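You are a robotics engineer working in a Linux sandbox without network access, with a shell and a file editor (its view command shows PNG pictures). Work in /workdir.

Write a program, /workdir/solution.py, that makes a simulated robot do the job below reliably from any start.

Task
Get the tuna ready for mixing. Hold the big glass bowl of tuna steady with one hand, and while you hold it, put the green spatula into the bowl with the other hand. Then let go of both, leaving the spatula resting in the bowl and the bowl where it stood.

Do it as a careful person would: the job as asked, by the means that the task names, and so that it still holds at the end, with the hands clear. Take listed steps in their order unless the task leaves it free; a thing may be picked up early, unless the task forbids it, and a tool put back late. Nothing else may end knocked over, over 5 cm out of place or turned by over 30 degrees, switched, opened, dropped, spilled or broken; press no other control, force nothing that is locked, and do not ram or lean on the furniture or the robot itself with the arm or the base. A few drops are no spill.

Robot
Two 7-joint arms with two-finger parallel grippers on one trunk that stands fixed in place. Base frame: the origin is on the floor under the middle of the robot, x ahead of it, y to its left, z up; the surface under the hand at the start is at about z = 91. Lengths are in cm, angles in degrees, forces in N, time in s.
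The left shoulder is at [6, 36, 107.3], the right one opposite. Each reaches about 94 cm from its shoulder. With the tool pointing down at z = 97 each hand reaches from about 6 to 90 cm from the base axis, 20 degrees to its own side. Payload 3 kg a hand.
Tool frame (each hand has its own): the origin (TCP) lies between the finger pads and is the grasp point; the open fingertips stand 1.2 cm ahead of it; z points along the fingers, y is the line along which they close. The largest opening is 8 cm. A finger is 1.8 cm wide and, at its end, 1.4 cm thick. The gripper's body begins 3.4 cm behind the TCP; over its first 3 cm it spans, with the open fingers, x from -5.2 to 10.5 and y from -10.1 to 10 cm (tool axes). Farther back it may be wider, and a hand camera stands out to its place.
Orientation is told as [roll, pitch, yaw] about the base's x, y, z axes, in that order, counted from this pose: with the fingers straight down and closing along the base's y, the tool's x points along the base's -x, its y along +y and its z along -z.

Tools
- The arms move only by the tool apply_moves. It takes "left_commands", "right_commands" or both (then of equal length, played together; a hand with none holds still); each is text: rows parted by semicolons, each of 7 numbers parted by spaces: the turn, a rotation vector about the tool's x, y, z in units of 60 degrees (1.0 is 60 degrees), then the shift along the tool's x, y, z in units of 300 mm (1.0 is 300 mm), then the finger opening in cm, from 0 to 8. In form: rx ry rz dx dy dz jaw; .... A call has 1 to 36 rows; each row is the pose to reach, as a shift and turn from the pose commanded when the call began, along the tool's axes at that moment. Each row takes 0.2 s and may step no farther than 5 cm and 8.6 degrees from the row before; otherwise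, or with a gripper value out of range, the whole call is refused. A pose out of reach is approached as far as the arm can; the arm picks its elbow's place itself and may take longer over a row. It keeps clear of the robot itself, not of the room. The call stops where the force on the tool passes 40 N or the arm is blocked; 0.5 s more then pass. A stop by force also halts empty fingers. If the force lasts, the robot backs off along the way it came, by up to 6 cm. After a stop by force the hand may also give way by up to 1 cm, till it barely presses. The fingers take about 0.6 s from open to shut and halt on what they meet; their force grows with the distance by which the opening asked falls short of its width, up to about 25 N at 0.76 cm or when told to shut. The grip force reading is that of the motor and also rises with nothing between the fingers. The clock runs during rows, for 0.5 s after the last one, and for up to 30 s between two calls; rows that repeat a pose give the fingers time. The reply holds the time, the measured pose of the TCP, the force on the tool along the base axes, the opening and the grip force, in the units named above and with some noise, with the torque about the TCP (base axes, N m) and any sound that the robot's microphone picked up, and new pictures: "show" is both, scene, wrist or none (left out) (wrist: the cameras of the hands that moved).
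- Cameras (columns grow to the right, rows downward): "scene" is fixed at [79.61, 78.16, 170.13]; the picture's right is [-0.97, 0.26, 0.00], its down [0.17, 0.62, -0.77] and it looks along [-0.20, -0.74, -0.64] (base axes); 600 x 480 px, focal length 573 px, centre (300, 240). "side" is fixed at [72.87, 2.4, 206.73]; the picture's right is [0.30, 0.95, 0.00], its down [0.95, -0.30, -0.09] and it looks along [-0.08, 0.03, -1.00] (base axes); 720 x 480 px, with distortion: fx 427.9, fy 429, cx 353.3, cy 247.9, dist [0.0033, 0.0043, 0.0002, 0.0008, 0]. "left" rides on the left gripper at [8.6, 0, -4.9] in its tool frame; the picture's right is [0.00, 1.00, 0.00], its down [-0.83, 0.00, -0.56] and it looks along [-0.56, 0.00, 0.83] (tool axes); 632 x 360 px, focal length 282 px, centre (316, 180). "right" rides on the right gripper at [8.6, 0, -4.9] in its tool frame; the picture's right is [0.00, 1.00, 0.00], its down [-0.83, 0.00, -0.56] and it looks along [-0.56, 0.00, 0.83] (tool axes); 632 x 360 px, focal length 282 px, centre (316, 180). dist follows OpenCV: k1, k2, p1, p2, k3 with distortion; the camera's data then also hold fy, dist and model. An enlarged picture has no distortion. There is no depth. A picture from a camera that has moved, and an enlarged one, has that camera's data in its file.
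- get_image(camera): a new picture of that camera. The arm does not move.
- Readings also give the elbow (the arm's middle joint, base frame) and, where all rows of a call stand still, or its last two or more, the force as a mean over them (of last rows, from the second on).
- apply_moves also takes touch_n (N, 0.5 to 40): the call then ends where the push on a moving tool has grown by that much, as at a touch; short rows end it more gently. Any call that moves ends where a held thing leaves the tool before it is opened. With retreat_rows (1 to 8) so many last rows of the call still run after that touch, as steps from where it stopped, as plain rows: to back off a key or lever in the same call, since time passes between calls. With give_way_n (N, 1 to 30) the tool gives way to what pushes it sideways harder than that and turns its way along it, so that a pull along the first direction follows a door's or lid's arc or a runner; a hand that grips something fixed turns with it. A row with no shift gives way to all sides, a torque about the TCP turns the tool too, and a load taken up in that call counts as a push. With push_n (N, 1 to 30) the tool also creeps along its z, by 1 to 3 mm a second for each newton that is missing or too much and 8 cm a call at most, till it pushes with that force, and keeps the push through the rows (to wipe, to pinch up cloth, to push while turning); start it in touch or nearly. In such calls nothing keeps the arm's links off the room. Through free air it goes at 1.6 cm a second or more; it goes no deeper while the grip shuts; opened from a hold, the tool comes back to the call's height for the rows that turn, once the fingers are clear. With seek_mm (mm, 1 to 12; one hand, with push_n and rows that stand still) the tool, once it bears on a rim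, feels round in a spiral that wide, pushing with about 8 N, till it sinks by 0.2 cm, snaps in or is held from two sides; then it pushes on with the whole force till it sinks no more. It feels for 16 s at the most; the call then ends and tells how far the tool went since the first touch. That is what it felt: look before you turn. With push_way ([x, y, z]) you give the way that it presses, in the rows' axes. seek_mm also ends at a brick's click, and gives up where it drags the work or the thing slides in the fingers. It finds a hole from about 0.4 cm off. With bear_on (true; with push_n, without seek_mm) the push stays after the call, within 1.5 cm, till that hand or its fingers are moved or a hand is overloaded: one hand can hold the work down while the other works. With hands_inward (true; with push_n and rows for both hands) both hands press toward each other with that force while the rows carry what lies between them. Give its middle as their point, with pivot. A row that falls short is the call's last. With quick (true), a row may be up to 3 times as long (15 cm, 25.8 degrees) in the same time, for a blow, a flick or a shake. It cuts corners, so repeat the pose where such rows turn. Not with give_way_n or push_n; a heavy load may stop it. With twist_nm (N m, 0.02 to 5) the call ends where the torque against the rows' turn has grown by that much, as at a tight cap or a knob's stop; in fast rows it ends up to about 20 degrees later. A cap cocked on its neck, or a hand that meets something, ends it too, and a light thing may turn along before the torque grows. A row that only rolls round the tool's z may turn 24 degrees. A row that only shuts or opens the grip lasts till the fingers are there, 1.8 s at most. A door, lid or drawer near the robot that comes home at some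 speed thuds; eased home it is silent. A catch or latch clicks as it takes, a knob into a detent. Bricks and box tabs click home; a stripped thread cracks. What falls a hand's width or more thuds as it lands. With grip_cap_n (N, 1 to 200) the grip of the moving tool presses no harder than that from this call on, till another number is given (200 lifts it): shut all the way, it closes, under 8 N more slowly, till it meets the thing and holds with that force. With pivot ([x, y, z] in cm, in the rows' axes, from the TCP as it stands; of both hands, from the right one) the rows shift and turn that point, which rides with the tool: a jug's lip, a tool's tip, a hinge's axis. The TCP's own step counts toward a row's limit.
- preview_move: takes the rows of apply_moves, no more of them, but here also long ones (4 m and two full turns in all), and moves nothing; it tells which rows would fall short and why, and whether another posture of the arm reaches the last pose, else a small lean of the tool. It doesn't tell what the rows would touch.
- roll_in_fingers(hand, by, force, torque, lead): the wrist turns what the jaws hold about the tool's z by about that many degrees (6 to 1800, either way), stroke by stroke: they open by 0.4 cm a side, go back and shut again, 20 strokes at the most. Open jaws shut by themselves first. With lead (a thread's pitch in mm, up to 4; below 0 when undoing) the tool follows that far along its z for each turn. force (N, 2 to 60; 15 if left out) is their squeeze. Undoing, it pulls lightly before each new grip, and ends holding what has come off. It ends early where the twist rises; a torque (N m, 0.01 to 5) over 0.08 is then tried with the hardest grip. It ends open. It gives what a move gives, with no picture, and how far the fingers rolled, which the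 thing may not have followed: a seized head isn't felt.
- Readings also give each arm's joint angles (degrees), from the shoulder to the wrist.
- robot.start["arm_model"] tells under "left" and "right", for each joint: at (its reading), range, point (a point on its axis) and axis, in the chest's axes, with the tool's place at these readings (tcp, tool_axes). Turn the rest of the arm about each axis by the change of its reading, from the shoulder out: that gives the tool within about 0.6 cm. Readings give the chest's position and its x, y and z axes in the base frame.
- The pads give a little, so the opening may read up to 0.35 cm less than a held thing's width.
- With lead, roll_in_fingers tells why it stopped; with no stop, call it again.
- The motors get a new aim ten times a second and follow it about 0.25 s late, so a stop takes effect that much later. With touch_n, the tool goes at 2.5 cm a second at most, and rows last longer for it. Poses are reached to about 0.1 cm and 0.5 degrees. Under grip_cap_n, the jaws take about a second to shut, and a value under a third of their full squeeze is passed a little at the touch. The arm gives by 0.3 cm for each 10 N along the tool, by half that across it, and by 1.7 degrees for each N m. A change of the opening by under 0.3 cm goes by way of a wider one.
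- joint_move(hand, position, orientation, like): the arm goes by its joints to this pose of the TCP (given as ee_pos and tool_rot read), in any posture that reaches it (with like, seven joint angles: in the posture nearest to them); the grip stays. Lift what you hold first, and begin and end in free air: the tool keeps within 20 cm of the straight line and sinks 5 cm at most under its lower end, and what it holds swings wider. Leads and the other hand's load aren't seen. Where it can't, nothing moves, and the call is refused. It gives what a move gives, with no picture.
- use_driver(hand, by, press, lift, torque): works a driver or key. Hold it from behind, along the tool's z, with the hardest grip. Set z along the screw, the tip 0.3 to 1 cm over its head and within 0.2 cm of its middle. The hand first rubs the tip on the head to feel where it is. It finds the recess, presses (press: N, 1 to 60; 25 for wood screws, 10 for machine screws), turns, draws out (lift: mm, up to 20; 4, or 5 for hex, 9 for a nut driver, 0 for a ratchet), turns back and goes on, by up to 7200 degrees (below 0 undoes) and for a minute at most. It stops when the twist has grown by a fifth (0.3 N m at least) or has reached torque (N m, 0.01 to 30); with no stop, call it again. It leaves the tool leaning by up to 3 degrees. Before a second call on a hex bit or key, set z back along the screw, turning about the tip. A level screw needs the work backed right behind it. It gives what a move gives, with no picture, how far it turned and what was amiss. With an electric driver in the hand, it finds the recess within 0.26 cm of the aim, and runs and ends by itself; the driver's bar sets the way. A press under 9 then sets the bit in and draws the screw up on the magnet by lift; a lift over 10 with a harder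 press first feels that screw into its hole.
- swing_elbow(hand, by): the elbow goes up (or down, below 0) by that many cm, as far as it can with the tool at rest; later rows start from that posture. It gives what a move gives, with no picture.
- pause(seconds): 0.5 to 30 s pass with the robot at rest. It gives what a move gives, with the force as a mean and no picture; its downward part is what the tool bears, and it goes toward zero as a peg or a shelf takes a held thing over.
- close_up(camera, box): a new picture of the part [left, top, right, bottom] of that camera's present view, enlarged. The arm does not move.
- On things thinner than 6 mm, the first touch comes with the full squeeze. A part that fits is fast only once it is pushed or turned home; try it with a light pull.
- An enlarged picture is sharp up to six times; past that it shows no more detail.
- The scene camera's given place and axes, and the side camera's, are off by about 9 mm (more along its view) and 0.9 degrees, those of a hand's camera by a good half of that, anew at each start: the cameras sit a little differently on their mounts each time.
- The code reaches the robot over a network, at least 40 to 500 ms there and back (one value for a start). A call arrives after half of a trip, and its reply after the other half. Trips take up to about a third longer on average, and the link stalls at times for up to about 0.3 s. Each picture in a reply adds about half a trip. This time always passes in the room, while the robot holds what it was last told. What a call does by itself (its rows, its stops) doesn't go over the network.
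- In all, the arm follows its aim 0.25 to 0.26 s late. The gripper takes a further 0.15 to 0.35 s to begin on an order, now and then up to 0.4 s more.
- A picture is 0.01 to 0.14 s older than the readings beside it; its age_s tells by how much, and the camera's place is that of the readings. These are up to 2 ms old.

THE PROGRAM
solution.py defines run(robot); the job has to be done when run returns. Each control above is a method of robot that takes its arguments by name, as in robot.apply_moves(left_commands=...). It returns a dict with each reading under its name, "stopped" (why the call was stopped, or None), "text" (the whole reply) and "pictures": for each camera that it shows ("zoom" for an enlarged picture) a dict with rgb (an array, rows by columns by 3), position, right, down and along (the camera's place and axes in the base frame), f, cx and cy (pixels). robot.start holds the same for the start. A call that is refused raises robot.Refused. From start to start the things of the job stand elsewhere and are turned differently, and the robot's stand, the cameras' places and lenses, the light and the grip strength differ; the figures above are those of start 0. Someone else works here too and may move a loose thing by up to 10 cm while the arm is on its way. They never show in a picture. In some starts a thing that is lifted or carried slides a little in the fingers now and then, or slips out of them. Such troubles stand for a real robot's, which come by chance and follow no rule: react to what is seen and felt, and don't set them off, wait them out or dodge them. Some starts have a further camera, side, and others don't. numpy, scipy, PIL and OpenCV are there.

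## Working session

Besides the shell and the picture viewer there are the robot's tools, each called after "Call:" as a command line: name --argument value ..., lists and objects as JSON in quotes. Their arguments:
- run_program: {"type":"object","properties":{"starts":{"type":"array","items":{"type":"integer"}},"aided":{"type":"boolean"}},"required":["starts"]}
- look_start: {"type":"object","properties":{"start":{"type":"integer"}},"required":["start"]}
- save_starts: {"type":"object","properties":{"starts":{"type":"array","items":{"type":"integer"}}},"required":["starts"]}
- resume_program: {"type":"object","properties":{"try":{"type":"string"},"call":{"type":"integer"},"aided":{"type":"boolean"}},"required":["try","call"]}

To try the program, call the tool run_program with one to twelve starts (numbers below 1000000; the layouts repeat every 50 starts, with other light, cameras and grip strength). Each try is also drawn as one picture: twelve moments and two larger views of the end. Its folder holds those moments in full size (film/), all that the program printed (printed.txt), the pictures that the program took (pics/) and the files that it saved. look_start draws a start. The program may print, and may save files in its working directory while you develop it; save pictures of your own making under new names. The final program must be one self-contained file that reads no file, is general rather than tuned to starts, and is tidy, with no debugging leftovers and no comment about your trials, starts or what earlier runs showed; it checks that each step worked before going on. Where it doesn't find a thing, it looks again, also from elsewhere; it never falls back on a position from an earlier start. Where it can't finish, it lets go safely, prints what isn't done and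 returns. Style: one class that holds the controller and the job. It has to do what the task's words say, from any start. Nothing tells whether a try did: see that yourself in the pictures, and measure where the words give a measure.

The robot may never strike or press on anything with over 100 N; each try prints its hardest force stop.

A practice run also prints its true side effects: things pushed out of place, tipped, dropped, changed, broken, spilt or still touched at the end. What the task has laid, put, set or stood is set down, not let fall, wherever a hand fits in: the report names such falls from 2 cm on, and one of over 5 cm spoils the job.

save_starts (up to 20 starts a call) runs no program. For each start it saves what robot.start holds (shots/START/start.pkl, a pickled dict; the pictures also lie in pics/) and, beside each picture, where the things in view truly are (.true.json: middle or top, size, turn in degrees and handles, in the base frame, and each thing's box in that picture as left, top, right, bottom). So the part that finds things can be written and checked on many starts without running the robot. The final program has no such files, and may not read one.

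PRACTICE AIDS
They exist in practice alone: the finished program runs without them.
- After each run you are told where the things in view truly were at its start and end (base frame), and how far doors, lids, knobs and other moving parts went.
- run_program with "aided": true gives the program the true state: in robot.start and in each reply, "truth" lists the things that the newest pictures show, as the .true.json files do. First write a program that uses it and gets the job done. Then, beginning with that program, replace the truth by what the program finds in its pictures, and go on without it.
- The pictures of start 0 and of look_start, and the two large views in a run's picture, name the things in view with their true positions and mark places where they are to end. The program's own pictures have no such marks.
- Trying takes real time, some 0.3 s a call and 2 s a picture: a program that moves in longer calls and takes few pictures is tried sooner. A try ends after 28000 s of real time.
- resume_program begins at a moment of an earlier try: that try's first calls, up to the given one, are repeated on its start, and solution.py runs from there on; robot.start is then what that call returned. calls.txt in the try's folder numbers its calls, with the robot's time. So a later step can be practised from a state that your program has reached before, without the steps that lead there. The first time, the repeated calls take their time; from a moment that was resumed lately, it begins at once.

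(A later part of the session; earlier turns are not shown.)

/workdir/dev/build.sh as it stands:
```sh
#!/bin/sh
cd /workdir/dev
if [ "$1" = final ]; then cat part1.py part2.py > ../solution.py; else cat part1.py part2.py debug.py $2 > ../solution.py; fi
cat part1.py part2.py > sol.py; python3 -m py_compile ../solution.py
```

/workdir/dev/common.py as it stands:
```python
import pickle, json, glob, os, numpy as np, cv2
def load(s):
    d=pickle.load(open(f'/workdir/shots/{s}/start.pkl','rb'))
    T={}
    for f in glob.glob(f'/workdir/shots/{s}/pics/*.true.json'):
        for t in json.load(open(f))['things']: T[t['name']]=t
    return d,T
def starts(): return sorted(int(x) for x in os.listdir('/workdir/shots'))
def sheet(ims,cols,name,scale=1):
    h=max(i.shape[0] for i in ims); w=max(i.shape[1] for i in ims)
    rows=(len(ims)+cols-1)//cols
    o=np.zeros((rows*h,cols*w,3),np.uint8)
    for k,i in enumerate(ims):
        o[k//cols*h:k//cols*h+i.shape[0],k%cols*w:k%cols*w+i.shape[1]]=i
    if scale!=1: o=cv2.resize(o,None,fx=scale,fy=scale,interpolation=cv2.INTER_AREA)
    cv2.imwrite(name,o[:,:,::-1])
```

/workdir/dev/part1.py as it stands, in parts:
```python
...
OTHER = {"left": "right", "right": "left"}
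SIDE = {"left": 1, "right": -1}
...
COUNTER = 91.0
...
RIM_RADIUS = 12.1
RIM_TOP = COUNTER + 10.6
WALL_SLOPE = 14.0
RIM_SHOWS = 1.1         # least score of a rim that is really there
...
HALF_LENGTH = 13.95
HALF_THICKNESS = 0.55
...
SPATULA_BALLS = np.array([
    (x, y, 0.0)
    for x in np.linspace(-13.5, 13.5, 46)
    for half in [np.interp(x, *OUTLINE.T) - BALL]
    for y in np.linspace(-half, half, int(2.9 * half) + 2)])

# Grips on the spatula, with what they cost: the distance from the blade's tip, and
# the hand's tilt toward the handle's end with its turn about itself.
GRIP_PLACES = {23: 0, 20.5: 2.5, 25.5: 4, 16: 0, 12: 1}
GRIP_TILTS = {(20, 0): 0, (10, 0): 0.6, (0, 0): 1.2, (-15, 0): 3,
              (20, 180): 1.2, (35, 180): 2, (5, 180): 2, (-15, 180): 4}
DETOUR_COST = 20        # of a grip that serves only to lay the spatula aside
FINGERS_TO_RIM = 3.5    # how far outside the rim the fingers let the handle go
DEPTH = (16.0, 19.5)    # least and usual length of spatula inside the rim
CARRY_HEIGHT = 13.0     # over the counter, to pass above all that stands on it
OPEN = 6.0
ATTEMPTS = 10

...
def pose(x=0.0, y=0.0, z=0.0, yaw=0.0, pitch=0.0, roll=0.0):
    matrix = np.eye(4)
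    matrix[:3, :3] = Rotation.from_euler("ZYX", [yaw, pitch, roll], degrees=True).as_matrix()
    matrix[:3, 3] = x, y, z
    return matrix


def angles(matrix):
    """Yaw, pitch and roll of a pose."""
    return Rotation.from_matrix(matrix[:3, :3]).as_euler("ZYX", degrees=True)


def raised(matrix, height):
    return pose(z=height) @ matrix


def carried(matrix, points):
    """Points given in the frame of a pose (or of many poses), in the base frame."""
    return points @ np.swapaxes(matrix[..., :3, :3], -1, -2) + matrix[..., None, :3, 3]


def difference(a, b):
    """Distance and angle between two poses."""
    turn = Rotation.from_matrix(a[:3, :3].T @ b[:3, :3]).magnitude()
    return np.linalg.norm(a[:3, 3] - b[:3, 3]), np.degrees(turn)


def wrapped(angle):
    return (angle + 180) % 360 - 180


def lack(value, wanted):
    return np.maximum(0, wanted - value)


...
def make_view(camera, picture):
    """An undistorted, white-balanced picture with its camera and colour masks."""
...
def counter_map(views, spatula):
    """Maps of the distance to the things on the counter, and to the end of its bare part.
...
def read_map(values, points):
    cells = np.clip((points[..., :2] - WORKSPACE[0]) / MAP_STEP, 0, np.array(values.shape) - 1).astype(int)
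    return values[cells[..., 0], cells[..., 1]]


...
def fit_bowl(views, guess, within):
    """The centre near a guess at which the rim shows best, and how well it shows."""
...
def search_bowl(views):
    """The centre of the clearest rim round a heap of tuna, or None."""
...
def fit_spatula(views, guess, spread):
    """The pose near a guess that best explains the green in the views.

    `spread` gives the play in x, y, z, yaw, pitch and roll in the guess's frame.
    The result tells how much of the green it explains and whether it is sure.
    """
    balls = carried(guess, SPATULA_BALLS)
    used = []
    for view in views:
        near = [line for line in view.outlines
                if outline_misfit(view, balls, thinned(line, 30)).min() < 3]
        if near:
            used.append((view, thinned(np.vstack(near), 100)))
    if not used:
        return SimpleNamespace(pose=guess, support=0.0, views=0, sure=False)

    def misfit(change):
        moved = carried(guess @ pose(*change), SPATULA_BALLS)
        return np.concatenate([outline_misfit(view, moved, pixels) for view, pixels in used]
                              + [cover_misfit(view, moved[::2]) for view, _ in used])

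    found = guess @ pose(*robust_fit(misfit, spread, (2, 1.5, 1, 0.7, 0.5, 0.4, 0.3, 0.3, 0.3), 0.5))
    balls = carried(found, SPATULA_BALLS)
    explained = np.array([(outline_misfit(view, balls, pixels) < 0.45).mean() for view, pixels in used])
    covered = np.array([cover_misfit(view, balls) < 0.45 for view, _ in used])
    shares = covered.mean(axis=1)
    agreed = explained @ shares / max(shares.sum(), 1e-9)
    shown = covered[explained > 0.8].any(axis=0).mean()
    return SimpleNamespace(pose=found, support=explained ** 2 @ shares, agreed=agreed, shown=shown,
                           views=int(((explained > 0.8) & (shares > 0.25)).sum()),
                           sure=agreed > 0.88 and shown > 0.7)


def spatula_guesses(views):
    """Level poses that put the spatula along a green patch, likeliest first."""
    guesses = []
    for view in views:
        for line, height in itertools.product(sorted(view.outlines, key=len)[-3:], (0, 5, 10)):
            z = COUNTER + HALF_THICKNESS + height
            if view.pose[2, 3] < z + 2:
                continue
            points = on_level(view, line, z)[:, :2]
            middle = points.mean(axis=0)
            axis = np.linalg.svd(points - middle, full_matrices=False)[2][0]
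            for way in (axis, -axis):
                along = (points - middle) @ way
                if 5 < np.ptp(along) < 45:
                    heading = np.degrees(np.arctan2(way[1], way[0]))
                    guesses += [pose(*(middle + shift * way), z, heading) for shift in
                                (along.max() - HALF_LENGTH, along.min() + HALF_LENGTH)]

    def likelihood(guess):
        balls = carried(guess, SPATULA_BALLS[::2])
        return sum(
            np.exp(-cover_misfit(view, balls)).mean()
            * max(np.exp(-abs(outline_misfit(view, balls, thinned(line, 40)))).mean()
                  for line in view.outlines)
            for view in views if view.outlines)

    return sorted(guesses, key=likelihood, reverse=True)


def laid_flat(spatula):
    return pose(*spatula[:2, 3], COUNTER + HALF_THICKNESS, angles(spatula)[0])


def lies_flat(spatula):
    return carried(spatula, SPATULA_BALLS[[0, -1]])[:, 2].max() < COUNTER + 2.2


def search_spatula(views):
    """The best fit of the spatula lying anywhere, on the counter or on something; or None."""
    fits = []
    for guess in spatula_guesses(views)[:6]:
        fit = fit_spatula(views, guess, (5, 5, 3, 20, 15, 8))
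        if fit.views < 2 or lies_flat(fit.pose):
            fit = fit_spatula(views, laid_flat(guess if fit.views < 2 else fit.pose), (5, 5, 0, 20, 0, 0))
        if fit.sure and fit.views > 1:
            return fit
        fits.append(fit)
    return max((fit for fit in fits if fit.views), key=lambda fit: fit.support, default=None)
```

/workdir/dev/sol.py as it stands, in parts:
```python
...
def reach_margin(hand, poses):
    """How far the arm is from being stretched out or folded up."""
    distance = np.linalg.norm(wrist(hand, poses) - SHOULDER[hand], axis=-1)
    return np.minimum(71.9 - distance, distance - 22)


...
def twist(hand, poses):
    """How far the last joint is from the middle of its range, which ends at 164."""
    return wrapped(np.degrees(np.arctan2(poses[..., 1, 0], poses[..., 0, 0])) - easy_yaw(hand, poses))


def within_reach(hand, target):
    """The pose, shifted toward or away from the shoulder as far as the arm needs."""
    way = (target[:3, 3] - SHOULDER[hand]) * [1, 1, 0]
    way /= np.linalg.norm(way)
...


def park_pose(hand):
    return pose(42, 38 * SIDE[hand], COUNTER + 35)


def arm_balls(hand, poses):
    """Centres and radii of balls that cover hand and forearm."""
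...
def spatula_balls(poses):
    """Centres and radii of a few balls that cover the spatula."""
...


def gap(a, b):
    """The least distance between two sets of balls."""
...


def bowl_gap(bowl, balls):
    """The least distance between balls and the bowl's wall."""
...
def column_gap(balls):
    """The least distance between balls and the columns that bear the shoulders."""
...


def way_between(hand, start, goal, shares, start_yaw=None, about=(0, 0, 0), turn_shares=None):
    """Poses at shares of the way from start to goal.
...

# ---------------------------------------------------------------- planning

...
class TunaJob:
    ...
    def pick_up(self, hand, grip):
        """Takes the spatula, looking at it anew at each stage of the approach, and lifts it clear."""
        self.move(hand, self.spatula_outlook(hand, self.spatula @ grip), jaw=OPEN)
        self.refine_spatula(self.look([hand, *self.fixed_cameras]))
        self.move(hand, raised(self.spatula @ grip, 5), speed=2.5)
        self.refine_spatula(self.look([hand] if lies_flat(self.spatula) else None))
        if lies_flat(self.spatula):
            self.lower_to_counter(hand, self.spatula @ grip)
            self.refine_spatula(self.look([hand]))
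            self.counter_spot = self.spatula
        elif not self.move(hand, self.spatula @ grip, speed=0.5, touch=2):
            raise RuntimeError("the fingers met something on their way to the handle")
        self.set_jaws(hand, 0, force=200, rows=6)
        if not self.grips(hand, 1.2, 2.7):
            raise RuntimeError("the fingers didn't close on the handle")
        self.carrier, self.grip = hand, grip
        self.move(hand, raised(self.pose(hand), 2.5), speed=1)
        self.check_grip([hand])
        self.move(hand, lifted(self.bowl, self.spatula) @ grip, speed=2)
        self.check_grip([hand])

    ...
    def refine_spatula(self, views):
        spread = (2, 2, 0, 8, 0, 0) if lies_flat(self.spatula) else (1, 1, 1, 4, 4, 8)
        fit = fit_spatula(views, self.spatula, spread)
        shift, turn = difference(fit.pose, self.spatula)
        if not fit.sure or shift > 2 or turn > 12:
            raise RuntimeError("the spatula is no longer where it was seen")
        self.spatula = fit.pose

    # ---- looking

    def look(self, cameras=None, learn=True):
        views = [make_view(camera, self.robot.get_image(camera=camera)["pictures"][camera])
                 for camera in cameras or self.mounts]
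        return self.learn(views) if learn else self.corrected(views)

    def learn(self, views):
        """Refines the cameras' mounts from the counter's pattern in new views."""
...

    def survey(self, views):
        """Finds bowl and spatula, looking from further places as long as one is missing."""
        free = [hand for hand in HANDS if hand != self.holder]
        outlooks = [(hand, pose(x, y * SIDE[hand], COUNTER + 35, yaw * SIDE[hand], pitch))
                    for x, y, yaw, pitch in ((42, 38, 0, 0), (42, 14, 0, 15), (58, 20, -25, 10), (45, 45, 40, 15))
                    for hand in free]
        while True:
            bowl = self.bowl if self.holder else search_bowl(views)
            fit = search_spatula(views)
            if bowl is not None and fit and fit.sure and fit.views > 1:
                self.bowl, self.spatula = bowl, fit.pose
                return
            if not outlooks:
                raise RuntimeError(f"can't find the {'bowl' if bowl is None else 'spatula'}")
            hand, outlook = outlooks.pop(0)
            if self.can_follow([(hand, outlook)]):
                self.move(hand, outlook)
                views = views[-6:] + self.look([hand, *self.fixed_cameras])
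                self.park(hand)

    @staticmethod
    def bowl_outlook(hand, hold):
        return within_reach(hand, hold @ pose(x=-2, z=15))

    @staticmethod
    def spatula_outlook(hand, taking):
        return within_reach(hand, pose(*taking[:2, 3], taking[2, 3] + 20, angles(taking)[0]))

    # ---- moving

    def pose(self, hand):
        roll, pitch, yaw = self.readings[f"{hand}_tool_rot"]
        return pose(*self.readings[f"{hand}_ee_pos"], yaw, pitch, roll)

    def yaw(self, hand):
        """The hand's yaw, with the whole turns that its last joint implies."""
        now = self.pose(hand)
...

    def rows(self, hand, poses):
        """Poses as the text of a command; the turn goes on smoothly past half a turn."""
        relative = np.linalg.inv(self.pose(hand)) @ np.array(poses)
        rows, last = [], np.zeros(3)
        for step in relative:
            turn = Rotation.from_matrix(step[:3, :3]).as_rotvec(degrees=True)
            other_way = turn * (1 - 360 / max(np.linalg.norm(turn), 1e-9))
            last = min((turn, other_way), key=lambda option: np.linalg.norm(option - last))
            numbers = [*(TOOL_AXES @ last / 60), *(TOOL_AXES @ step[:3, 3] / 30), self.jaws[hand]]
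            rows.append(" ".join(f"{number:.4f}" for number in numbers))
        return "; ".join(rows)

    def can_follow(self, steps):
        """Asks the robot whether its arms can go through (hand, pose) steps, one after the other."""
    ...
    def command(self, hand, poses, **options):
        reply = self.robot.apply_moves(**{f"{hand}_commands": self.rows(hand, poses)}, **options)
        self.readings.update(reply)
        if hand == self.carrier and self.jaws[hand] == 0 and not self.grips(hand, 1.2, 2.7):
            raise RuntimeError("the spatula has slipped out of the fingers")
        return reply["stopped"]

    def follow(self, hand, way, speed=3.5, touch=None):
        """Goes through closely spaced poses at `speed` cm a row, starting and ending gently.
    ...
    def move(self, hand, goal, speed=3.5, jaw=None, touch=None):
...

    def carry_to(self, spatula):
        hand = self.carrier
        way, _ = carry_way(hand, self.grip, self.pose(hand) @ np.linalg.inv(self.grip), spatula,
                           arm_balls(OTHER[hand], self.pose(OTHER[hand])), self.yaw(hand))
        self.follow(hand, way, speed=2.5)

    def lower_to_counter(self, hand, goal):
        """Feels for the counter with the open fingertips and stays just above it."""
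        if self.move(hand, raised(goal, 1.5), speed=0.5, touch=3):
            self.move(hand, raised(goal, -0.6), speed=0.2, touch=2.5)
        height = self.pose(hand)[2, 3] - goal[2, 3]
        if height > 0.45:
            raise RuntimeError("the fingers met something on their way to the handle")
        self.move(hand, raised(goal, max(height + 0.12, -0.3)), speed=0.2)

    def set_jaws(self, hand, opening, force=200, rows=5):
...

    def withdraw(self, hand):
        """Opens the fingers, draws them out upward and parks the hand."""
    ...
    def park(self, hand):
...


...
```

```bash
cd /workdir/dev && python3 - <<'E'
p=open('part1.py').read()
i=p.index("def laid_flat(spatula):")
p=p[:i]+'''def laid_flat(spatula):
    return pose(*spatula[:2, 3], COUNTER + HALF_THICKNESS, angles(spatula)[0])


def lies_flat(spatula):
    return carried(spatula, SPATULA_BALLS[[0, -1]])[:, 2].max() < COUNTER + 2.2


def search_spatula(views):
    """The spatula's pose, on the counter or on something, if two views agree on it; or None."""
    for guess in spatula_guesses(views)[:6]:
        rough = fit_spatula(views, guess, (5, 5, 3, 20, 15, 8))
        fits = []
        if rough.views < 2 or lies_flat(rough.pose):
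            fits += [fit_spatula(views, laid_flat(guess if rough.views < 2 else rough.pose),
                                 (5, 5, 0, 20, 0, 0))]
        if rough.views and not lies_flat(rough.pose):
            fits += [fit_spatula(views, rough.pose @ pose(roll=roll), (3, 3, 3, 10, 10, 30))
                     for roll in (0, 60, 120)]
        best = max(fits, key=lambda fit: fit.support)
        if best.agreed > AGREES and best.shown > 0.7 and best.views > 1:
            return best.pose
    return None
'''
p=p.replace('''    The result tells how much of the green it explains and whether it is sure.
''','''    The result tells how much of the green it explains (`agreed`), how much of the
    spatula shows (`shown`), in how many views, and all of that in one (`support`).
''')
p=p.replace("return SimpleNamespace(pose=guess, support=0.0, views=0, sure=False)","return SimpleNamespace(pose=guess, agreed=0.0, shown=0.0, views=0, support=0.0)")
old=p[p.index("    agreed = explained @ shares"):p.index("\n\ndef spatula_guesses")]
p=p.replace(old,'''    return SimpleNamespace(pose=found, agreed=explained @ shares / max(shares.sum(), 1e-9),
                           shown=covered[explained > 0.8].any(axis=0).mean(),
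                           views=int(((explained > 0.8) & (shares > 0.25)).sum()),
                           support=explained ** 2 @ shares)
''')
p=p.replace('''    for y in np.linspace(-half, half, int(2.9 * half) + 2)])
''','''    for y in np.linspace(-half, half, int(2.9 * half) + 2)])
AGREES = 0.86           # least share of the green outlines that a right pose explains
''')
open('part1.py','w').write(p)

q=open('part2.py').read()
head=q[:q.index("# ---------------------------------------------------------------- planning")]
head=head.replace('''    return pose(42, 38 * SIDE[hand], COUNTER + 35)''','''    return pose(36, 56 * SIDE[hand], COUNTER + 35, -35 * SIDE[hand])''')
moving=q[q.index("    # ---- moving"):]
learn=q[q.index("    # ---- looking"):q.index("    def survey(self, views):")]
plan='''# ---------------------------------------------------------------- places

def hold_pose(bowl, around, flip, lean):
    """A hand that pinches the rim, `around` degrees round the bowl."""
    return (pose(*bowl, RIM_TOP - 0.6, around + 90) @ pose(y=0.1 - RIM_RADIUS, roll=WALL_SLOPE)
            @ pose(yaw=flip, pitch=lean))


def grip_pose(at, tilt, flip):
    """A hand in the spatula's frame, its fingertips just over the spatula's underside."""
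    fingertips = 1.2 * np.cos(np.radians(tilt)) + 0.9 * abs(np.sin(np.radians(tilt)))
    return pose(HALF_LENGTH - at, 0, fingertips + 0.15 - HALF_THICKNESS, 0, -tilt) @ pose(yaw=flip)


def rest_pose(bowl, around, slope, depth):
    """The spatula with its handle on the rim, `around` degrees round the bowl."""
    return (pose(*bowl, RIM_TOP, around + 180) @ pose(x=-RIM_RADIUS, pitch=slope)
            @ pose(x=depth - HALF_LENGTH, z=HALF_THICKNESS))


def upright(spatula):
    return pose(*spatula[:3, 3], *angles(spatula)[:2])


def over_bowl(bowl, spatula):
    """Whether an end of the spatula reaches well in over the rim."""
    ends = carried(spatula, np.outer([-12, -6, 0, 6, 12], [1, 0, 0]))
    return not lies_flat(spatula) and np.linalg.norm(ends[:, :2] - bowl, axis=1).min() < RIM_RADIUS - 3


def rests_in_bowl(bowl, spatula):
    """Whether the blade lies down in the bowl, with the spatula's weight well inside the rim."""
    blade, middle = carried(spatula, np.array([[10.0, 0, 0], [0, 0, 0]]))
    return (np.linalg.norm(blade[:2] - bowl) < 8.5 and blade[2] < RIM_TOP - 2
            and np.linalg.norm(middle[:2] - bowl) < RIM_RADIUS - 1 and middle[2] > COUNTER + 4)


def before_bowl(bowl, spatula):
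    """The spatula drawn back along itself till its blade is outside the rim, and over it."""
    way = spatula[:2, 0] / np.linalg.norm(spatula[:2, 0])
    tip = spatula[:2, 3] + HALF_LENGTH * spatula[:2, 0]
    return raised(spatula @ pose(x=-max(0, (tip - bowl) @ way + RIM_RADIUS + 2)), 2.5)


def beside_bowl(bowl, spatulas):
    """Spatula poses, shifted away from the bowl till no part is over it or under it."""
    centres, radii = spatula_balls(spatulas)
    offsets = centres[..., :2] - bowl
    away = spatulas[..., :2, 3] - bowl
    away = away / np.linalg.norm(away, axis=-1, keepdims=True)
    along = (offsets * away[..., None, :]).sum(axis=-1)
    chord = (RIM_RADIUS + 1 + radii) ** 2 - (offsets ** 2).sum(axis=-1) + along ** 2
    shift = np.where(chord > 0, lack(along, np.sqrt(abs(chord))), 0).max(axis=-1, keepdims=True)
    shifted = spatulas.copy()
    shifted[..., :2, 3] += shift * away
    return shifted


def lift_way(bowl, spatula):
    """The spatula where it lies, just free, and high enough to be carried."""
    lowest = carried(spatula, SPATULA_BALLS[[0, -1]])[:, 2].min()
    if not over_bowl(bowl, spatula):
        free = beside_bowl(bowl, spatula)
    elif spatula[2, 0] < -0.2:
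        return np.array([spatula, raised(spatula, 2.5), before_bowl(bowl, spatula)])
    else:
        free = spatula
    rise = lack(lowest, COUNTER + CARRY_HEIGHT)
    return np.array([spatula, raised(free, min(rise, 2.0)), raised(free, rise)])


# ---------------------------------------------------------------- planning

def crowding(gaps):
    """The cost of two hands coming this near each other."""
    return np.where(gaps < 2, np.inf, lack(gaps, 6) / 2)


def strain(hand, bowl, poses, wanted_reach, wanted_room):
    """For each pose, the cost of coming near the arm's limits or the bowl; infinite if too near."""
    reach = np.minimum(reach_margin(hand, poses), reach_margin(hand, raised(poses, 3)))
    turn = 160 - abs(twist(hand, poses))
    room = bowl_gap(bowl, arm_balls(hand, poses))
    cost = lack(reach, wanted_reach) + lack(turn, 25) / 10 + 1.5 * lack(room, wanted_room)
    return np.where((reach > 0.8) & (turn > 0) & (room > 0.4 * wanted_room), cost, np.inf)


def possible(ways, poses, cost):
    keep = np.isfinite(cost)
    return SimpleNamespace(ways=ways[keep], poses=poses[keep], cost=cost[keep])


def hold_options(hand, bowl):
    """Ways for a hand to hold the rim, with their costs."""
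    ways = np.array(list(itertools.product(
        SIDE[hand] * np.arange(70, 171, 10), (0, 180), (-20, -10, 0, 10, 20))))
    poses = np.array([hold_pose(bowl, *way) for way in ways])
    return possible(ways, poses, strain(hand, bowl, poses, 4, 1.2) + abs(ways[:, 2]) / 15)


def rest_options(hand, bowl, grip):
    """Ways for a hand with this grip to lay the spatula in the bowl, with their costs."""
    depth = min(HALF_LENGTH - grip[0, 3] - FINGERS_TO_RIM, DEPTH[1])
    ways = np.array(list(itertools.product(SIDE[hand] * np.arange(90, 181, 10), (20, 16, 12, 8), [depth])))
    poses = np.array([rest_pose(bowl, *way) for way in ways]) @ grip
    cost = strain(hand, bowl, poses, 3, 2) + (20 - ways[:, 1]) / 5
    return possible(ways, poses, cost + (np.inf if depth < DEPTH[0] else 0))


def placings(hand, bowl, grip, hold):
    """Ways to lay the spatula in while the other hand holds the bowl; each further one is roomier."""
    rest = rest_options(hand, bowl, grip)
    centres, radii = arm_balls(OTHER[hand], hold.poses)
    gaps = gap((centres[:, None], radii), arm_balls(hand, rest.poses))
    costs = hold.cost[:, None] + rest.cost + crowding(gaps)
    found = []
    while np.isfinite(costs).any():
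        i, j = np.unravel_index(costs.argmin(), costs.shape)
        found.append(SimpleNamespace(cost=costs[i, j], hold=hold.ways[i], rest=rest.ways[j]))
        costs[gaps < gaps[i, j] + 2] = np.inf
    return found


def grip_options(bowl, holds):
    """Each grip of the hands opposite `holds`, with what it costs to finish the job with it."""
    options = []
    for holder, at, tilt in itertools.product(holds, GRIP_PLACES, GRIP_TILTS):
        hand, grip = OTHER[holder], grip_pose(at, *tilt)
        rest = min((way.cost for way in placings(hand, bowl, grip, holds[holder])), default=DETOUR_COST)
        options.append(SimpleNamespace(name=(hand, at, tilt), hand=hand, grip=grip,
                                       cost=GRIP_PLACES[at] + GRIP_TILTS[tilt] + rest))
    return sorted(options, key=lambda option: option.cost)


def taking_cost(hand, grip, way, bowl, counter, other_hand):
    """How awkward it is to take or leave the spatula along this way; infinite if impossible."""
    poses = way @ grip
    balls = centres, radii = arm_balls(hand, poses)
    heights = centres[0, :, 2] - radii - COUNTER
    if heights.min() < 0.5:
        return np.inf
    things = (read_map(counter.to_things, centres[0]) < radii + 1) & (heights < CARRY_HEIGHT - 4)
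    others = min(gap(balls, arm_balls(OTHER[hand], other_hand)).min(), column_gap(balls).min() + 3)
    return strain(hand, bowl, poses, 3, 2.5).max() + crowding(others) + 4 * things.any()


def aside_spots(hand, grip, spatula, bowl, counter, grips):
    """Spots on the bare counter at which one of `grips` takes the spatula well, best first."""
    spots = []
    for x, y, heading in itertools.product(range(40, 71, 6), range(-30, 43, 6), range(0, 360, 30)):
        spot = pose(x, y, COUNTER + HALF_THICKNESS, heading)
        centres, radii = spatula_balls(spot)
        if (np.linalg.norm(centres[:, :2] - bowl, axis=1).min() < RIM_RADIUS + 6
                or (read_map(counter.to_end, centres) < radii + 2).any()):
            continue
        way = lift_way(bowl, spot)
        cost = taking_cost(hand, grip, way, bowl, counter, park_pose(OTHER[hand]))
        if np.isfinite(cost):
            shift, turn = difference(spatula, spot)
            after = min(option.cost + taking_cost(option.hand, option.grip, way, bowl, counter,
                                                  park_pose(OTHER[option.hand])) for option in grips)
            spots.append((cost + shift / 15 + turn / 90 + min(after, 2 * DETOUR_COST), spot))
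    return [spot for _, spot in sorted(spots, key=lambda entry: entry[0])]


def carry_way(hand, grip, start, goal, bowl, other_hand, start_yaw):
    """Hand poses that carry the spatula round the bowl between two poses, with most room on the way.

    The spatula turns about its middle: on the way, or else first, midway or last.
    """
    steps = np.linspace(0, 1, 33)
    held = np.linalg.inv(grip)
    other = arm_balls(OTHER[hand], other_hand)
    options = []
    for shares, turn_shares in ((steps, steps), *(
            (np.interp(steps, (0, at / 2, at / 2 + 0.5, 1), (0, at, at, 1)),
             np.clip(2 * steps - at, 0, 1)) for at in (0, 0.5, 1))):
        poses = way_between(hand, start @ grip, goal @ grip, shares, start_yaw, held[:3, 3], turn_shares)
        if not over_bowl(bowl, start):
            poses[1:-1] = beside_bowl(bowl, poses[1:-1] @ held) @ grip
        load = spatula_balls(poses @ held)
        room = min(gap(other, arm_balls(hand, poses)).min(), gap(other, load).min(),
                   column_gap(load).min(), 2 + 2 * reach_margin(hand, poses).min())
        options.append(SimpleNamespace(poses=poses, room=room))
    return max(options, key=lambda option: min(option.room, 6))


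# ---------------------------------------------------------------- the job

class TunaJob:
    """Controls the robot. A step that finds it hasn't worked raises RuntimeError."""

    def __init__(self, robot):
        self.robot = robot
        self.readings = dict(robot.start)
        self.jaws = {hand: 8.0 for hand in HANDS}
        self.mounts = {camera: np.zeros(6) for camera in robot.start["pictures"]}
        self.fixed_cameras = [camera for camera in self.mounts if camera not in HANDS]
        self.patterns = []
        self.matches = []
        self.bowl = None
        self.spatula = None     # where it lay when last seen out of the hand
        self.counter = None
        self.holder = None      # the hand on the bowl
        self.carrier = None     # the hand that has the spatula, and its pose in the spatula's frame
        self.grip = None
        self.snags = []         # names of the grips that didn't work out
        self.set_down = False   # whether the spatula was set down in the held bowl

    # ---- the job's steps

    def run(self):
        views = self.learn([make_view(*entry) for entry in self.robot.start["pictures"].items()])
        for _ in range(ATTEMPTS):
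            try:
                self.attempt(views)
                print("Done: the spatula rests in the bowl and both hands are clear.")
                return
            except (RuntimeError, self.robot.Refused) as trouble:
                print(f"Looking again: {trouble}")
            views = None
        self.give_up()

    def attempt(self, views):
        """Goes on to the end from whatever state things are in."""
        self.free_hands()
        self.survey(views or self.look())
        if not (self.set_down and rests_in_bowl(self.bowl, self.spatula)):
            self.set_down = False
            if self.carrier or not rests_in_bowl(self.bowl, self.spatula):
                self.release_bowl()
            if not self.carrier:
                self.pick_up(self.choose_grip())
            if not self.holder:
                self.get_ready()
            self.put_in_bowl()
        self.release_bowl()
        self.survey(self.look())
        if not rests_in_bowl(self.bowl, self.spatula):
            raise RuntimeError("the spatula doesn't lie well in the bowl")

    def choose_grip(self):
        """The best grip that an arm can get to; the bowl stays held if that leaves one."""
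        spatula = upright(self.spatula)
        way = lift_way(self.bowl, spatula)
        if self.holder:
            way = way[:2]
            hold = possible(np.zeros((1, 3)), self.pose(self.holder)[None], np.zeros(1))
            options = grip_options(self.bowl, {self.holder: hold})
            options = [option for option in options if option.cost < DETOUR_COST]
        else:
            options = grip_options(self.bowl, {hand: hold_options(hand, self.bowl) for hand in HANDS})
        for option in options:
            other = self.pose(self.holder) if self.holder else park_pose(OTHER[option.hand])
            option.cost += (taking_cost(option.hand, option.grip, way, self.bowl, self.counter, other)
                            + 4 * self.snags.count(option.name))
        for option in sorted(options, key=lambda option: option.cost)[:12]:
            hand, poses = option.hand, way @ option.grip
            steps = [] if self.holder else [(OTHER[hand], park_pose(OTHER[hand]))]
            steps += [(hand, step) for step in (self.spatula_outlook(hand, poses[0]), *poses)]
            if np.isfinite(option.cost) and self.can_follow(steps):
                return option
        self.release_bowl()
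        raise RuntimeError("no hand can get at the spatula")

    def pick_up(self, option):
        """Takes the spatula, looking at it anew at each stage of the approach, and lifts it clear."""
        hand, grip, flat = option.hand, option.grip, lies_flat(self.spatula)
        if not self.holder:
            self.park(OTHER[hand])
        self.move(hand, self.spatula_outlook(hand, upright(self.spatula) @ grip), jaw=OPEN)
        self.refine_spatula([hand, *self.fixed_cameras])
        self.snags.append(option.name)
        self.move(hand, raised(upright(self.spatula) @ grip, 8), speed=2.5)
        self.feel_way(hand, raised(upright(self.spatula) @ grip, 4))
        self.refine_spatula([hand] if flat else None)
        if flat:
            self.lower_to_counter(hand, self.spatula @ grip)
            self.refine_spatula([hand])
        else:
            self.feel_way(hand, raised(upright(self.spatula) @ grip, -0.4))
        self.set_jaws(hand, 0, rows=6)
        if not self.grips(hand, *HANDLE_WIDTH):
            raise RuntimeError("the fingers didn't close on the handle")
        self.snags.pop()
        self.carrier, self.grip = hand, np.linalg.inv(upright(self.spatula)) @ self.pose(hand)
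        way = lift_way(self.bowl, upright(self.spatula)) @ self.grip
        self.move(hand, way[1], speed=1)
        self.check_grip([hand] if flat else None)
        if not self.holder:
            self.move(hand, way[2], speed=2)
            self.check_grip([hand])

    def get_ready(self):
        """Brings the spatula before the bowl and takes hold of the bowl with the other hand."""
        hand, holder = self.carrier, OTHER[self.carrier]
        for placing in placings(hand, self.bowl, self.grip, hold_options(holder, self.bowl))[:6]:
            hold, rest = hold_pose(self.bowl, *placing.hold), rest_pose(self.bowl, *placing.rest)
            way = self.way_to(before_bowl(self.bowl, rest))
            if way.room > 2 and self.can_follow(
                    [(hand, step) for step in way.poses[8::8]]
                    + [(holder, self.bowl_outlook(holder, hold)), (holder, hold),
                       (hand, raised(rest, 2.5) @ self.grip), (hand, rest @ self.grip)]):
                self.follow(hand, way.poses, speed=2.5)
                self.take_hold(holder, placing.hold)
                return
        self.lay_aside()
        raise RuntimeError("the spatula had to be laid aside for another grip")

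    def take_hold(self, hand, way):
        """Pinches the bowl's rim, looking at it anew at each stage of the approach."""
        self.move(hand, self.bowl_outlook(hand, hold_pose(self.bowl, *way)), jaw=OPEN)
        self.refine_bowl([hand, *self.fixed_cameras])
        self.move(hand, hold_pose(self.bowl, *way) @ pose(z=4.5), speed=2.5)
        self.refine_bowl([hand, *self.fixed_cameras])
        self.feel_way(hand, hold_pose(self.bowl, *way))
        self.refine_bowl([hand, *self.fixed_cameras])
        self.move(hand, hold_pose(self.bowl, *way), speed=0.3)
        self.set_jaws(hand, 0, force=20, rows=9)
        self.holder = hand
        self.check_hold()

    def put_in_bowl(self):
        """Slides the blade in over the rim, lets it sink on the tuna and lays the handle on the rim."""
        hand = self.carrier
        self.check_grip()
        if not over_bowl(self.bowl, self.in_hand()):
            self.move(hand, before_bowl(self.bowl, self.best_rest()) @ self.grip, speed=1.5)
            self.check_hold()
        self.feel_way(hand, raised(self.best_rest(), 2.5) @ self.grip, force=5)
        self.check_grip()
        rest = self.best_rest() @ self.grip
        self.move(hand, raised(rest, 1.2), speed=0.4, touch=4)
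        self.check_hold()
        self.set_jaws(hand, 0, force=3, rows=10)
        self.move(hand, raised(rest, -1.2), speed=0.2, touch=2)
        self.check_hold()
        self.carrier, self.set_down = None, True
        self.withdraw(hand)

    def best_rest(self):
        """The spatula's pose in the bowl that best suits its heading and the grip as it now is."""
        rest = rest_options(self.carrier, self.bowl, self.grip)
        gaps = gap(arm_balls(self.holder, self.pose(self.holder)), arm_balls(self.carrier, rest.poses))
        cost = rest.cost + crowding(gaps) + abs(wrapped(rest.ways[:, 0] + 180 - angles(self.in_hand())[0])) / 5
        if not np.isfinite(cost).any():
            raise RuntimeError("the spatula has slid too far in the fingers")
        return rest_pose(self.bowl, *rest.ways[cost.argmin()])

    def release_bowl(self):
        if self.holder:
            hand, self.holder = self.holder, None
            self.withdraw(hand)

    # ---- putting things right

    def lay_aside(self):
        """Sets the carried spatula down on the bare counter, where it is easy to take."""
        hand = self.carrier
        grips = grip_options(self.bowl, {other: hold_options(other, self.bowl) for other in HANDS})[:4]
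        for spot in aside_spots(hand, self.grip, self.in_hand(), self.bowl, self.counter, grips)[:12]:
            way = self.way_to(raised(spot, CARRY_HEIGHT))
            if way.room > 2 and self.can_follow([(hand, step) for step in (*way.poses[8::8], spot @ self.grip)]):
                self.follow(hand, way.poses, speed=2.5)
                self.check_grip()
                self.move(hand, raised(spot @ self.grip, 8), speed=2)
                self.move(hand, raised(spot @ self.grip, -1), speed=0.5, touch=3)
                self.carrier = None
                self.withdraw(hand)
                return
        raise RuntimeError("there is no free spot for the spatula")

    def free_hands(self):
        """After a step that failed, lifts the spatula clear and gets empty hands out of the way."""
        if self.holder and not self.grips(self.holder, *RIM_WIDTH):
            self.holder = None
        if self.carrier and not self.grips(self.carrier, *HANDLE_WIDTH):
            self.carrier = None
        if self.carrier:
            for step in lift_way(self.bowl, self.in_hand())[1:] @ self.grip:
                self.move(self.carrier, step, speed=1.5)
        for hand in HANDS:
            if hand not in (self.holder, self.carrier) and self.jaws[hand] < 8:
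                self.withdraw(hand)

    def give_up(self):
        for step in (self.free_hands, self.release_bowl, self.lay_aside, self.free_hands):
            try:
                if self.carrier or step != self.lay_aside:
                    step()
            except (RuntimeError, self.robot.Refused) as trouble:
                print(f"While letting go: {trouble}")
        if self.set_down:
            print("Not done: the spatula was set down, but it wasn't seen to rest in the bowl.")
        else:
            print("Not done: the spatula hasn't been set down in the bowl.")

    # ---- checks

    def grips(self, hand, thinnest, thickest):
        return self.jaws[hand] == 0 and thinnest < self.readings[f"{hand}_gripper_width"] < thickest

    def check_hold(self):
        if not self.grips(self.holder, *RIM_WIDTH):
            raise RuntimeError("the fingers don't hold the bowl's rim")

    def check_grip(self, cameras=None):
        """Finds how the spatula now sits in the fingers; a narrow grip has it on edge."""
        on_edge = pose(roll=90 if self.grips(self.carrier, 0, 1.5) else 0)
        fit = fit_spatula(self.look(cameras, learn=False), self.in_hand() @ on_edge, (2, 0.3, 2, 1.5, 12, 2))
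        if fit.agreed < 0.7:
            raise RuntimeError("the spatula isn't where it should be in the fingers")
        self.grip = on_edge @ np.linalg.inv(fit.pose) @ self.pose(self.carrier)

    def refine_bowl(self, cameras):
        centre, score = fit_bowl(self.look(cameras), self.bowl, 2)
        if score < RIM_SHOWS:
            raise RuntimeError("the bowl is no longer where it was seen")
        self.bowl = centre

    def refine_spatula(self, cameras):
        spread = (2, 2, 0, 8, 0, 0) if lies_flat(self.spatula) else (1, 1, 1, 4, 4, 8)
        fit = fit_spatula(self.look(cameras), self.spatula, spread)
        shift, turn = difference(upright(fit.pose), upright(self.spatula))
        if fit.agreed < AGREES or shift > 2 or turn > 12:
            raise RuntimeError("the spatula is no longer where it was seen")
        self.spatula = fit.pose

'''
survey='''    def survey(self, views):
        """Finds what no hand has, looking from further places as long as a thing is missing."""
        outlooks = [(hand, pose(x, y * SIDE[hand], COUNTER + 35, yaw * SIDE[hand], pitch))
                    for x, y, yaw, pitch in ((42, 38, 0, 0), (42, 14, 0, 15), (58, 20, -25, 10), (45, 45, 40, 15))
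                    for hand in HANDS if hand not in (self.holder, self.carrier)]
        while True:
            bowl = self.bowl if self.holder else search_bowl(views)
            spatula = self.spatula if self.carrier else search_spatula(views)
            if bowl is not None and spatula is not None:
                break
            if not outlooks:
                raise RuntimeError(f"can't find the {'bowl' if bowl is None else 'spatula'}")
            hand, outlook = outlooks.pop(0)
            if self.can_follow([(OTHER[hand], self.pose(OTHER[hand])), (hand, outlook)]):
                self.move(hand, outlook)
                views = views[-6:] + self.look([hand, *self.fixed_cameras])
                self.park(hand)
        self.bowl, self.spatula = bowl, spatula
        if not self.carrier:
            self.counter = counter_map(views, spatula)

    @staticmethod
    def bowl_outlook(hand, hold):
        return within_reach(hand, hold @ pose(x=-2, z=15))

    @staticmethod
    def spatula_outlook(hand, taking):
        return within_reach(hand, pose(*taking[:2, 3], taking[2, 3] + 20, angles(taking)[0]))

'''
survey=survey.replace("[(OTHER[hand], self.pose(OTHER[hand])), (hand, outlook)]","[(hand, outlook)]")
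moving=moving.replace('''    def rows(self, hand, poses):''','''    def in_hand(self):
        """The pose of the carried spatula."""
        return self.pose(self.carrier) @ np.linalg.inv(self.grip)

    def rows(self, hand, poses):''')
moving=moving.replace('''        if hand == self.carrier and self.jaws[hand] == 0 and not self.grips(hand, 1.2, 2.7):''','''        if self.carrier and not self.grips(self.carrier, *HANDLE_WIDTH):''')
old=moving[moving.index("    def carry_to(self, spatula):"):moving.index("    def lower_to_counter")]
moving=moving.replace(old,'''    def feel_way(self, hand, goal, force=3):
        """A slow move through what should be free air."""
        if not self.move(hand, goal, speed=0.5, touch=force):
            raise RuntimeError(f"the {hand} hand met something on its way")

    def way_to(self, spatula):
        hand = self.carrier
        return carry_way(hand, self.grip, self.in_hand(), spatula, self.bowl,
                         self.pose(OTHER[hand]), self.yaw(hand))

''')
moving=moving.replace('''        if self.move(hand, raised(goal, 1.5), speed=0.5, touch=3):
            self.move(hand, raised(goal, -0.6), speed=0.2, touch=2.5)
''','''        self.feel_way(hand, raised(goal, 1.5))
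        self.move(hand, raised(goal, -0.6), speed=0.2, touch=2.5)
''').replace('''"the fingers met something on their way to the handle"''','''f"the {hand} hand met something on its way"''')
open('part2.py','w').write(head+plan+learn+survey+moving)
p=open('part1.py').read()
p=p.replace('''OPEN = 6.0
''','''OPEN = 6.0              # finger openings: on the way in, and what they read on the two things
RIM_WIDTH = (0.25, 1.3)
HANDLE_WIDTH = (0.6, 2.7)
''')
open('part1.py','w').write(p)
E
./build.sh dev
cat > t_plan3.py <<'E'
from common import *
from sol import *
import time,sys
np.set_printoptions(precision=1,suppress=True,linewidth=200)
sp_=lambda T: np.r_[T[:3,3],angles(T)]
class R:
    Refused=Exception
    def preview_move(s,**k): return {'text':''}
for s in (map(int,sys.argv[1:]) if sys.argv[1:] else range(20)):
    d,T=load(s); r=R(); r.start=d
    j=TunaJob(r); t=time.time(); V=j.learn([make_view(*e) for e in d['pictures'].items()]); j.survey(V); t1=time.time()-t
    o=j.choose_grip(); t2=time.time()-t-t1
    P=placings(o.hand,j.bowl,o.grip,hold_options(OTHER[o.hand],j.bowl))
    out=''
    if P:
        p=P[0]; st=lift_way(j.bowl,j.spatula)[-1]
        w=carry_way(o.hand,o.grip,st,before_bowl(j.bowl,rest_pose(j.bowl,*p.rest)),j.bowl,park_pose(OTHER[o.hand]),None)
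        tw=twist(o.hand,w.poses)
        out='place %.1f'%p.cost,p.hold,p.rest,'room %.1f twist %.0f..%.0f'%(w.room,tw[0],tw[-1])
    print(s,'%.1f %.1fs'%(t1,t2),o.name,'%.1f'%o.cost,*out)
E
python3 t_plan3.py
```

```text
0 1.5 0.7s ('right', 23, (20, 0)) 0.7 place 0.0 [140   0   0] [-120.    20.    19.5] room 24.5 twist -33..16
1 1.1 0.2s ('left', 23, (35, 180)) 3.9 place 1.9 [-130  180    0] [150.   12.   19.5] room 22.2 twist 19..-133
2 1.2 2.0s ('right', 23, (0, 0)) 5.9 place 0.0 [80  0  0] [-100.    20.    19.5] room 17.6 twist 1..30Traceback (most recent call last):
  File "/workdir/dev/t_plan3.py", line 12, in <module>
    o=j.choose_grip(); t2=time.time()-t-t1
  File "/workdir/dev/sol.py", line 784, in choose_grip
    raise RuntimeError("no hand can get at the spatula")
RuntimeError: no hand can get at the spatula
```

```bash
cd /workdir/dev && cat > t_dbg.py <<'E'
from common import *
from sol import *
import time,sys
np.set_printoptions(precision=1,suppress=True,linewidth=200)
class R:
    Refused=Exception
    def preview_move(s,**k): return {'text':''}
ims=[]
for s in map(int,sys.argv[1:]):
    d,T=load(s); r=R(); r.start=d
    j=TunaJob(r); V=j.learn([make_view(*e) for e in d['pictures'].items()]); j.survey(V)
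    way=lift_way(j.bowl,j.spatula)
    for h in HANDS:
        for t in ((20,0),(10,0),(0,0),(20,180)):
            P=way@grip_pose(23,*t); b=arm_balls(h,P)
            print(s,h,t,'reach',reach_margin(h,P),'tw',twist(h,P)[0].round(),'col',column_gap(b),'other',gap(b,arm_balls(OTHER[h],park_pose(OTHER[h]))),'things',(read_map(j.counter.to_things,b[0][0])-b[1]).min().round(1))
    ims.append(np.dstack([(j.counter.to_things==0)*255,(j.counter.to_end>0)*160,(j.counter.to_end>0)*160]).astype(np.uint8))
sheet(ims,2,'/workdir/view/bare.png',1)
E
python3 t_dbg.py 2 3 0 11
```

```text
2 left (20, 0) reach [17.6 18.  21.6] tw -179.0 col [-5.3 -5.9 -8.5] other [43.6 42.9 39.7] things -6.0
2 left (10, 0) reach [14.6 15.  18.8] tw -179.0 col [ -7.6  -8.2 -11.3] other [46.  45.5 42.6] things -7.5
2 left (0, 0) reach [11.6 12.1 15.9] tw -179.0 col [ -9.3 -10.1 -13.6] other [48.9 48.2 45.5] things -7.2
2 left (20, 180) reach [17.6 18.  21.6] tw 1.0 col [-5.3 -5.9 -8.5] other [43.6 42.9 39.7] things -6.0
2 right (20, 0) reach [22.9 23.  24.5] tw 1.0 col [ 0.8  0.3 -2.2] other [40.7 39.9 36.6] things -0.6
2 right (10, 0) reach [24.8 24.5 21.9] tw 1.0 col [ 2.2  1.7 -0.5] other [36.8 36.1 33.2] things -1.6
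2 right (0, 0) reach [22.2 21.9 19.2] tw 1.0 col [4.  3.6 1.7] other [33.  32.3 28.9] things -2.5
2 right (20, 180) reach [22.9 23.  24.5] tw -179.0 col [ 0.8  0.3 -2.2] other [39.6 38.2 32.2] things -0.6
3 left (20, 0) reach [0.2 0.6 5.1] tw -6.0 col [-15.  -15.9 -14.6] other [58.  57.7 55.8] things 6.4
3 left (10, 0) reach [2.2 2.7 7.4] tw -6.0 col [-14.8 -15.8 -14. ] other [57.9 57.6 56.4] things 5.5
3 left (0, 0) reach [4.5 5.  9.7] tw -6.0 col [-14.2 -15.1 -13.1] other [57.9 57.7 57. ] things 4.6
3 left (20, 180) reach [0.2 0.6 5.1] tw 174.0 col [-15.  -15.9 -14.6] other [58.  57.7 55.8] things 2.5
3 right (20, 0) reach [-6.4 -6.6 -8.4] tw -154.0 col [7.2 7.1 6.8] other [ 5.2  3.3 -5.2] things 5.4
3 right (10, 0) reach [-5.  -5.2 -7.1] tw -154.0 col [10.  10.   9.8] other [ 5.9  4.3 -0.5] things 3.0
3 right (0, 0) reach [-3.7 -3.9 -5.7] tw -154.0 col [12.8 12.8 12.8] other [8.8 7.5 4.4] things 0.9
3 right (20, 180) reach [-6.4 -6.6 -8.4] tw 26.0 col [7.2 7.1 6.8] other [ 5.2  3.3 -5.2] things 2.5
0 left (20, 0) reach [17.1 17.4 20.6] tw 137.0 col [-4.8 -5.4 -8.2] other [46.2 45.5 43. ] things 3.5
0 left (10, 0) reach [16.7 17.  20.4] tw 137.0 col [-5.4 -6.  -8.9] other [49.7 49.2 46.2] things 5.8
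0 left (0, 0) reach [16.4 16.8 20.2] tw 137.0 col [-5.6 -6.3 -9.2] other [51.7 51.4 49.7] things 6.7
0 left (20, 180) reach [17.1 17.4 20.6] tw -43.0 col [-4.8 -5.4 -8.2] other [46.2 45.5 43. ] things 3.5
0 right (20, 0) reach [23.3 23.1 21.2] tw -33.0 col [4.3 3.8 1.6] other [39.6 38.8 35.1] things -3.1
0 right (10, 0) reach [20.1 19.9 17.6] tw -33.0 col [6.5 6.  4.1] other [36.5 36.  33.7] things -1.3
0 right (0, 0) reach [16.5 16.2 13.8] tw -33.0 col [9.2 8.9 7.3] other [33.2 32.7 31.3] things -1.0
0 right (20, 180) reach [23.3 23.1 21.2] tw 147.0 col [4.3 3.8 1.6] other [39.6 38.8 34.8] things -3.1
11 left (20, 0) reach [-6.7 -6.1 -0.3] tw -4.0 col [-15.7 -14.8 -14.2] other [57.4 57.3 56.8] things -3.2
11 left (10, 0) reach [-4.7 -4.   2. ] tw -4.0 col [-15.4 -14.4 -14. ] other [57.5 57.5 57.5] things -3.0
11 left (0, 0) reach [-2.3 -1.6  4.4] tw -4.0 col [-15.5 -14.5 -14.8] other [57.2 57.2 57. ] things -3.0
11 left (20, 180) reach [-6.7 -6.1 -0.3] tw 176.0 col [-15.7 -14.8 -14.2] other [57.4 57.3 56.8] things -3.2
11 right (20, 0) reach [2.6 2.4 0.3] tw -171.0 col [3.6 3.6 3.2] other [8.6 7.1 2.5] things -3.2
11 right (10, 0) reach [5.  4.8 2.7] tw -171.0 col [6.5 6.5 6.3] other [10.2  9.   5.9] things -3.0
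11 right (0, 0) reach [7.4 7.1 5. ] tw -171.0 col [9.4 9.4 9.4] other [13.4 12.4 10. ] things -3.0
11 right (20, 180) reach [2.6 2.4 0.3] tw 9.0 col [3.6 3.6 3.2] other [8.6 7.1 2.5] things -3.2
```

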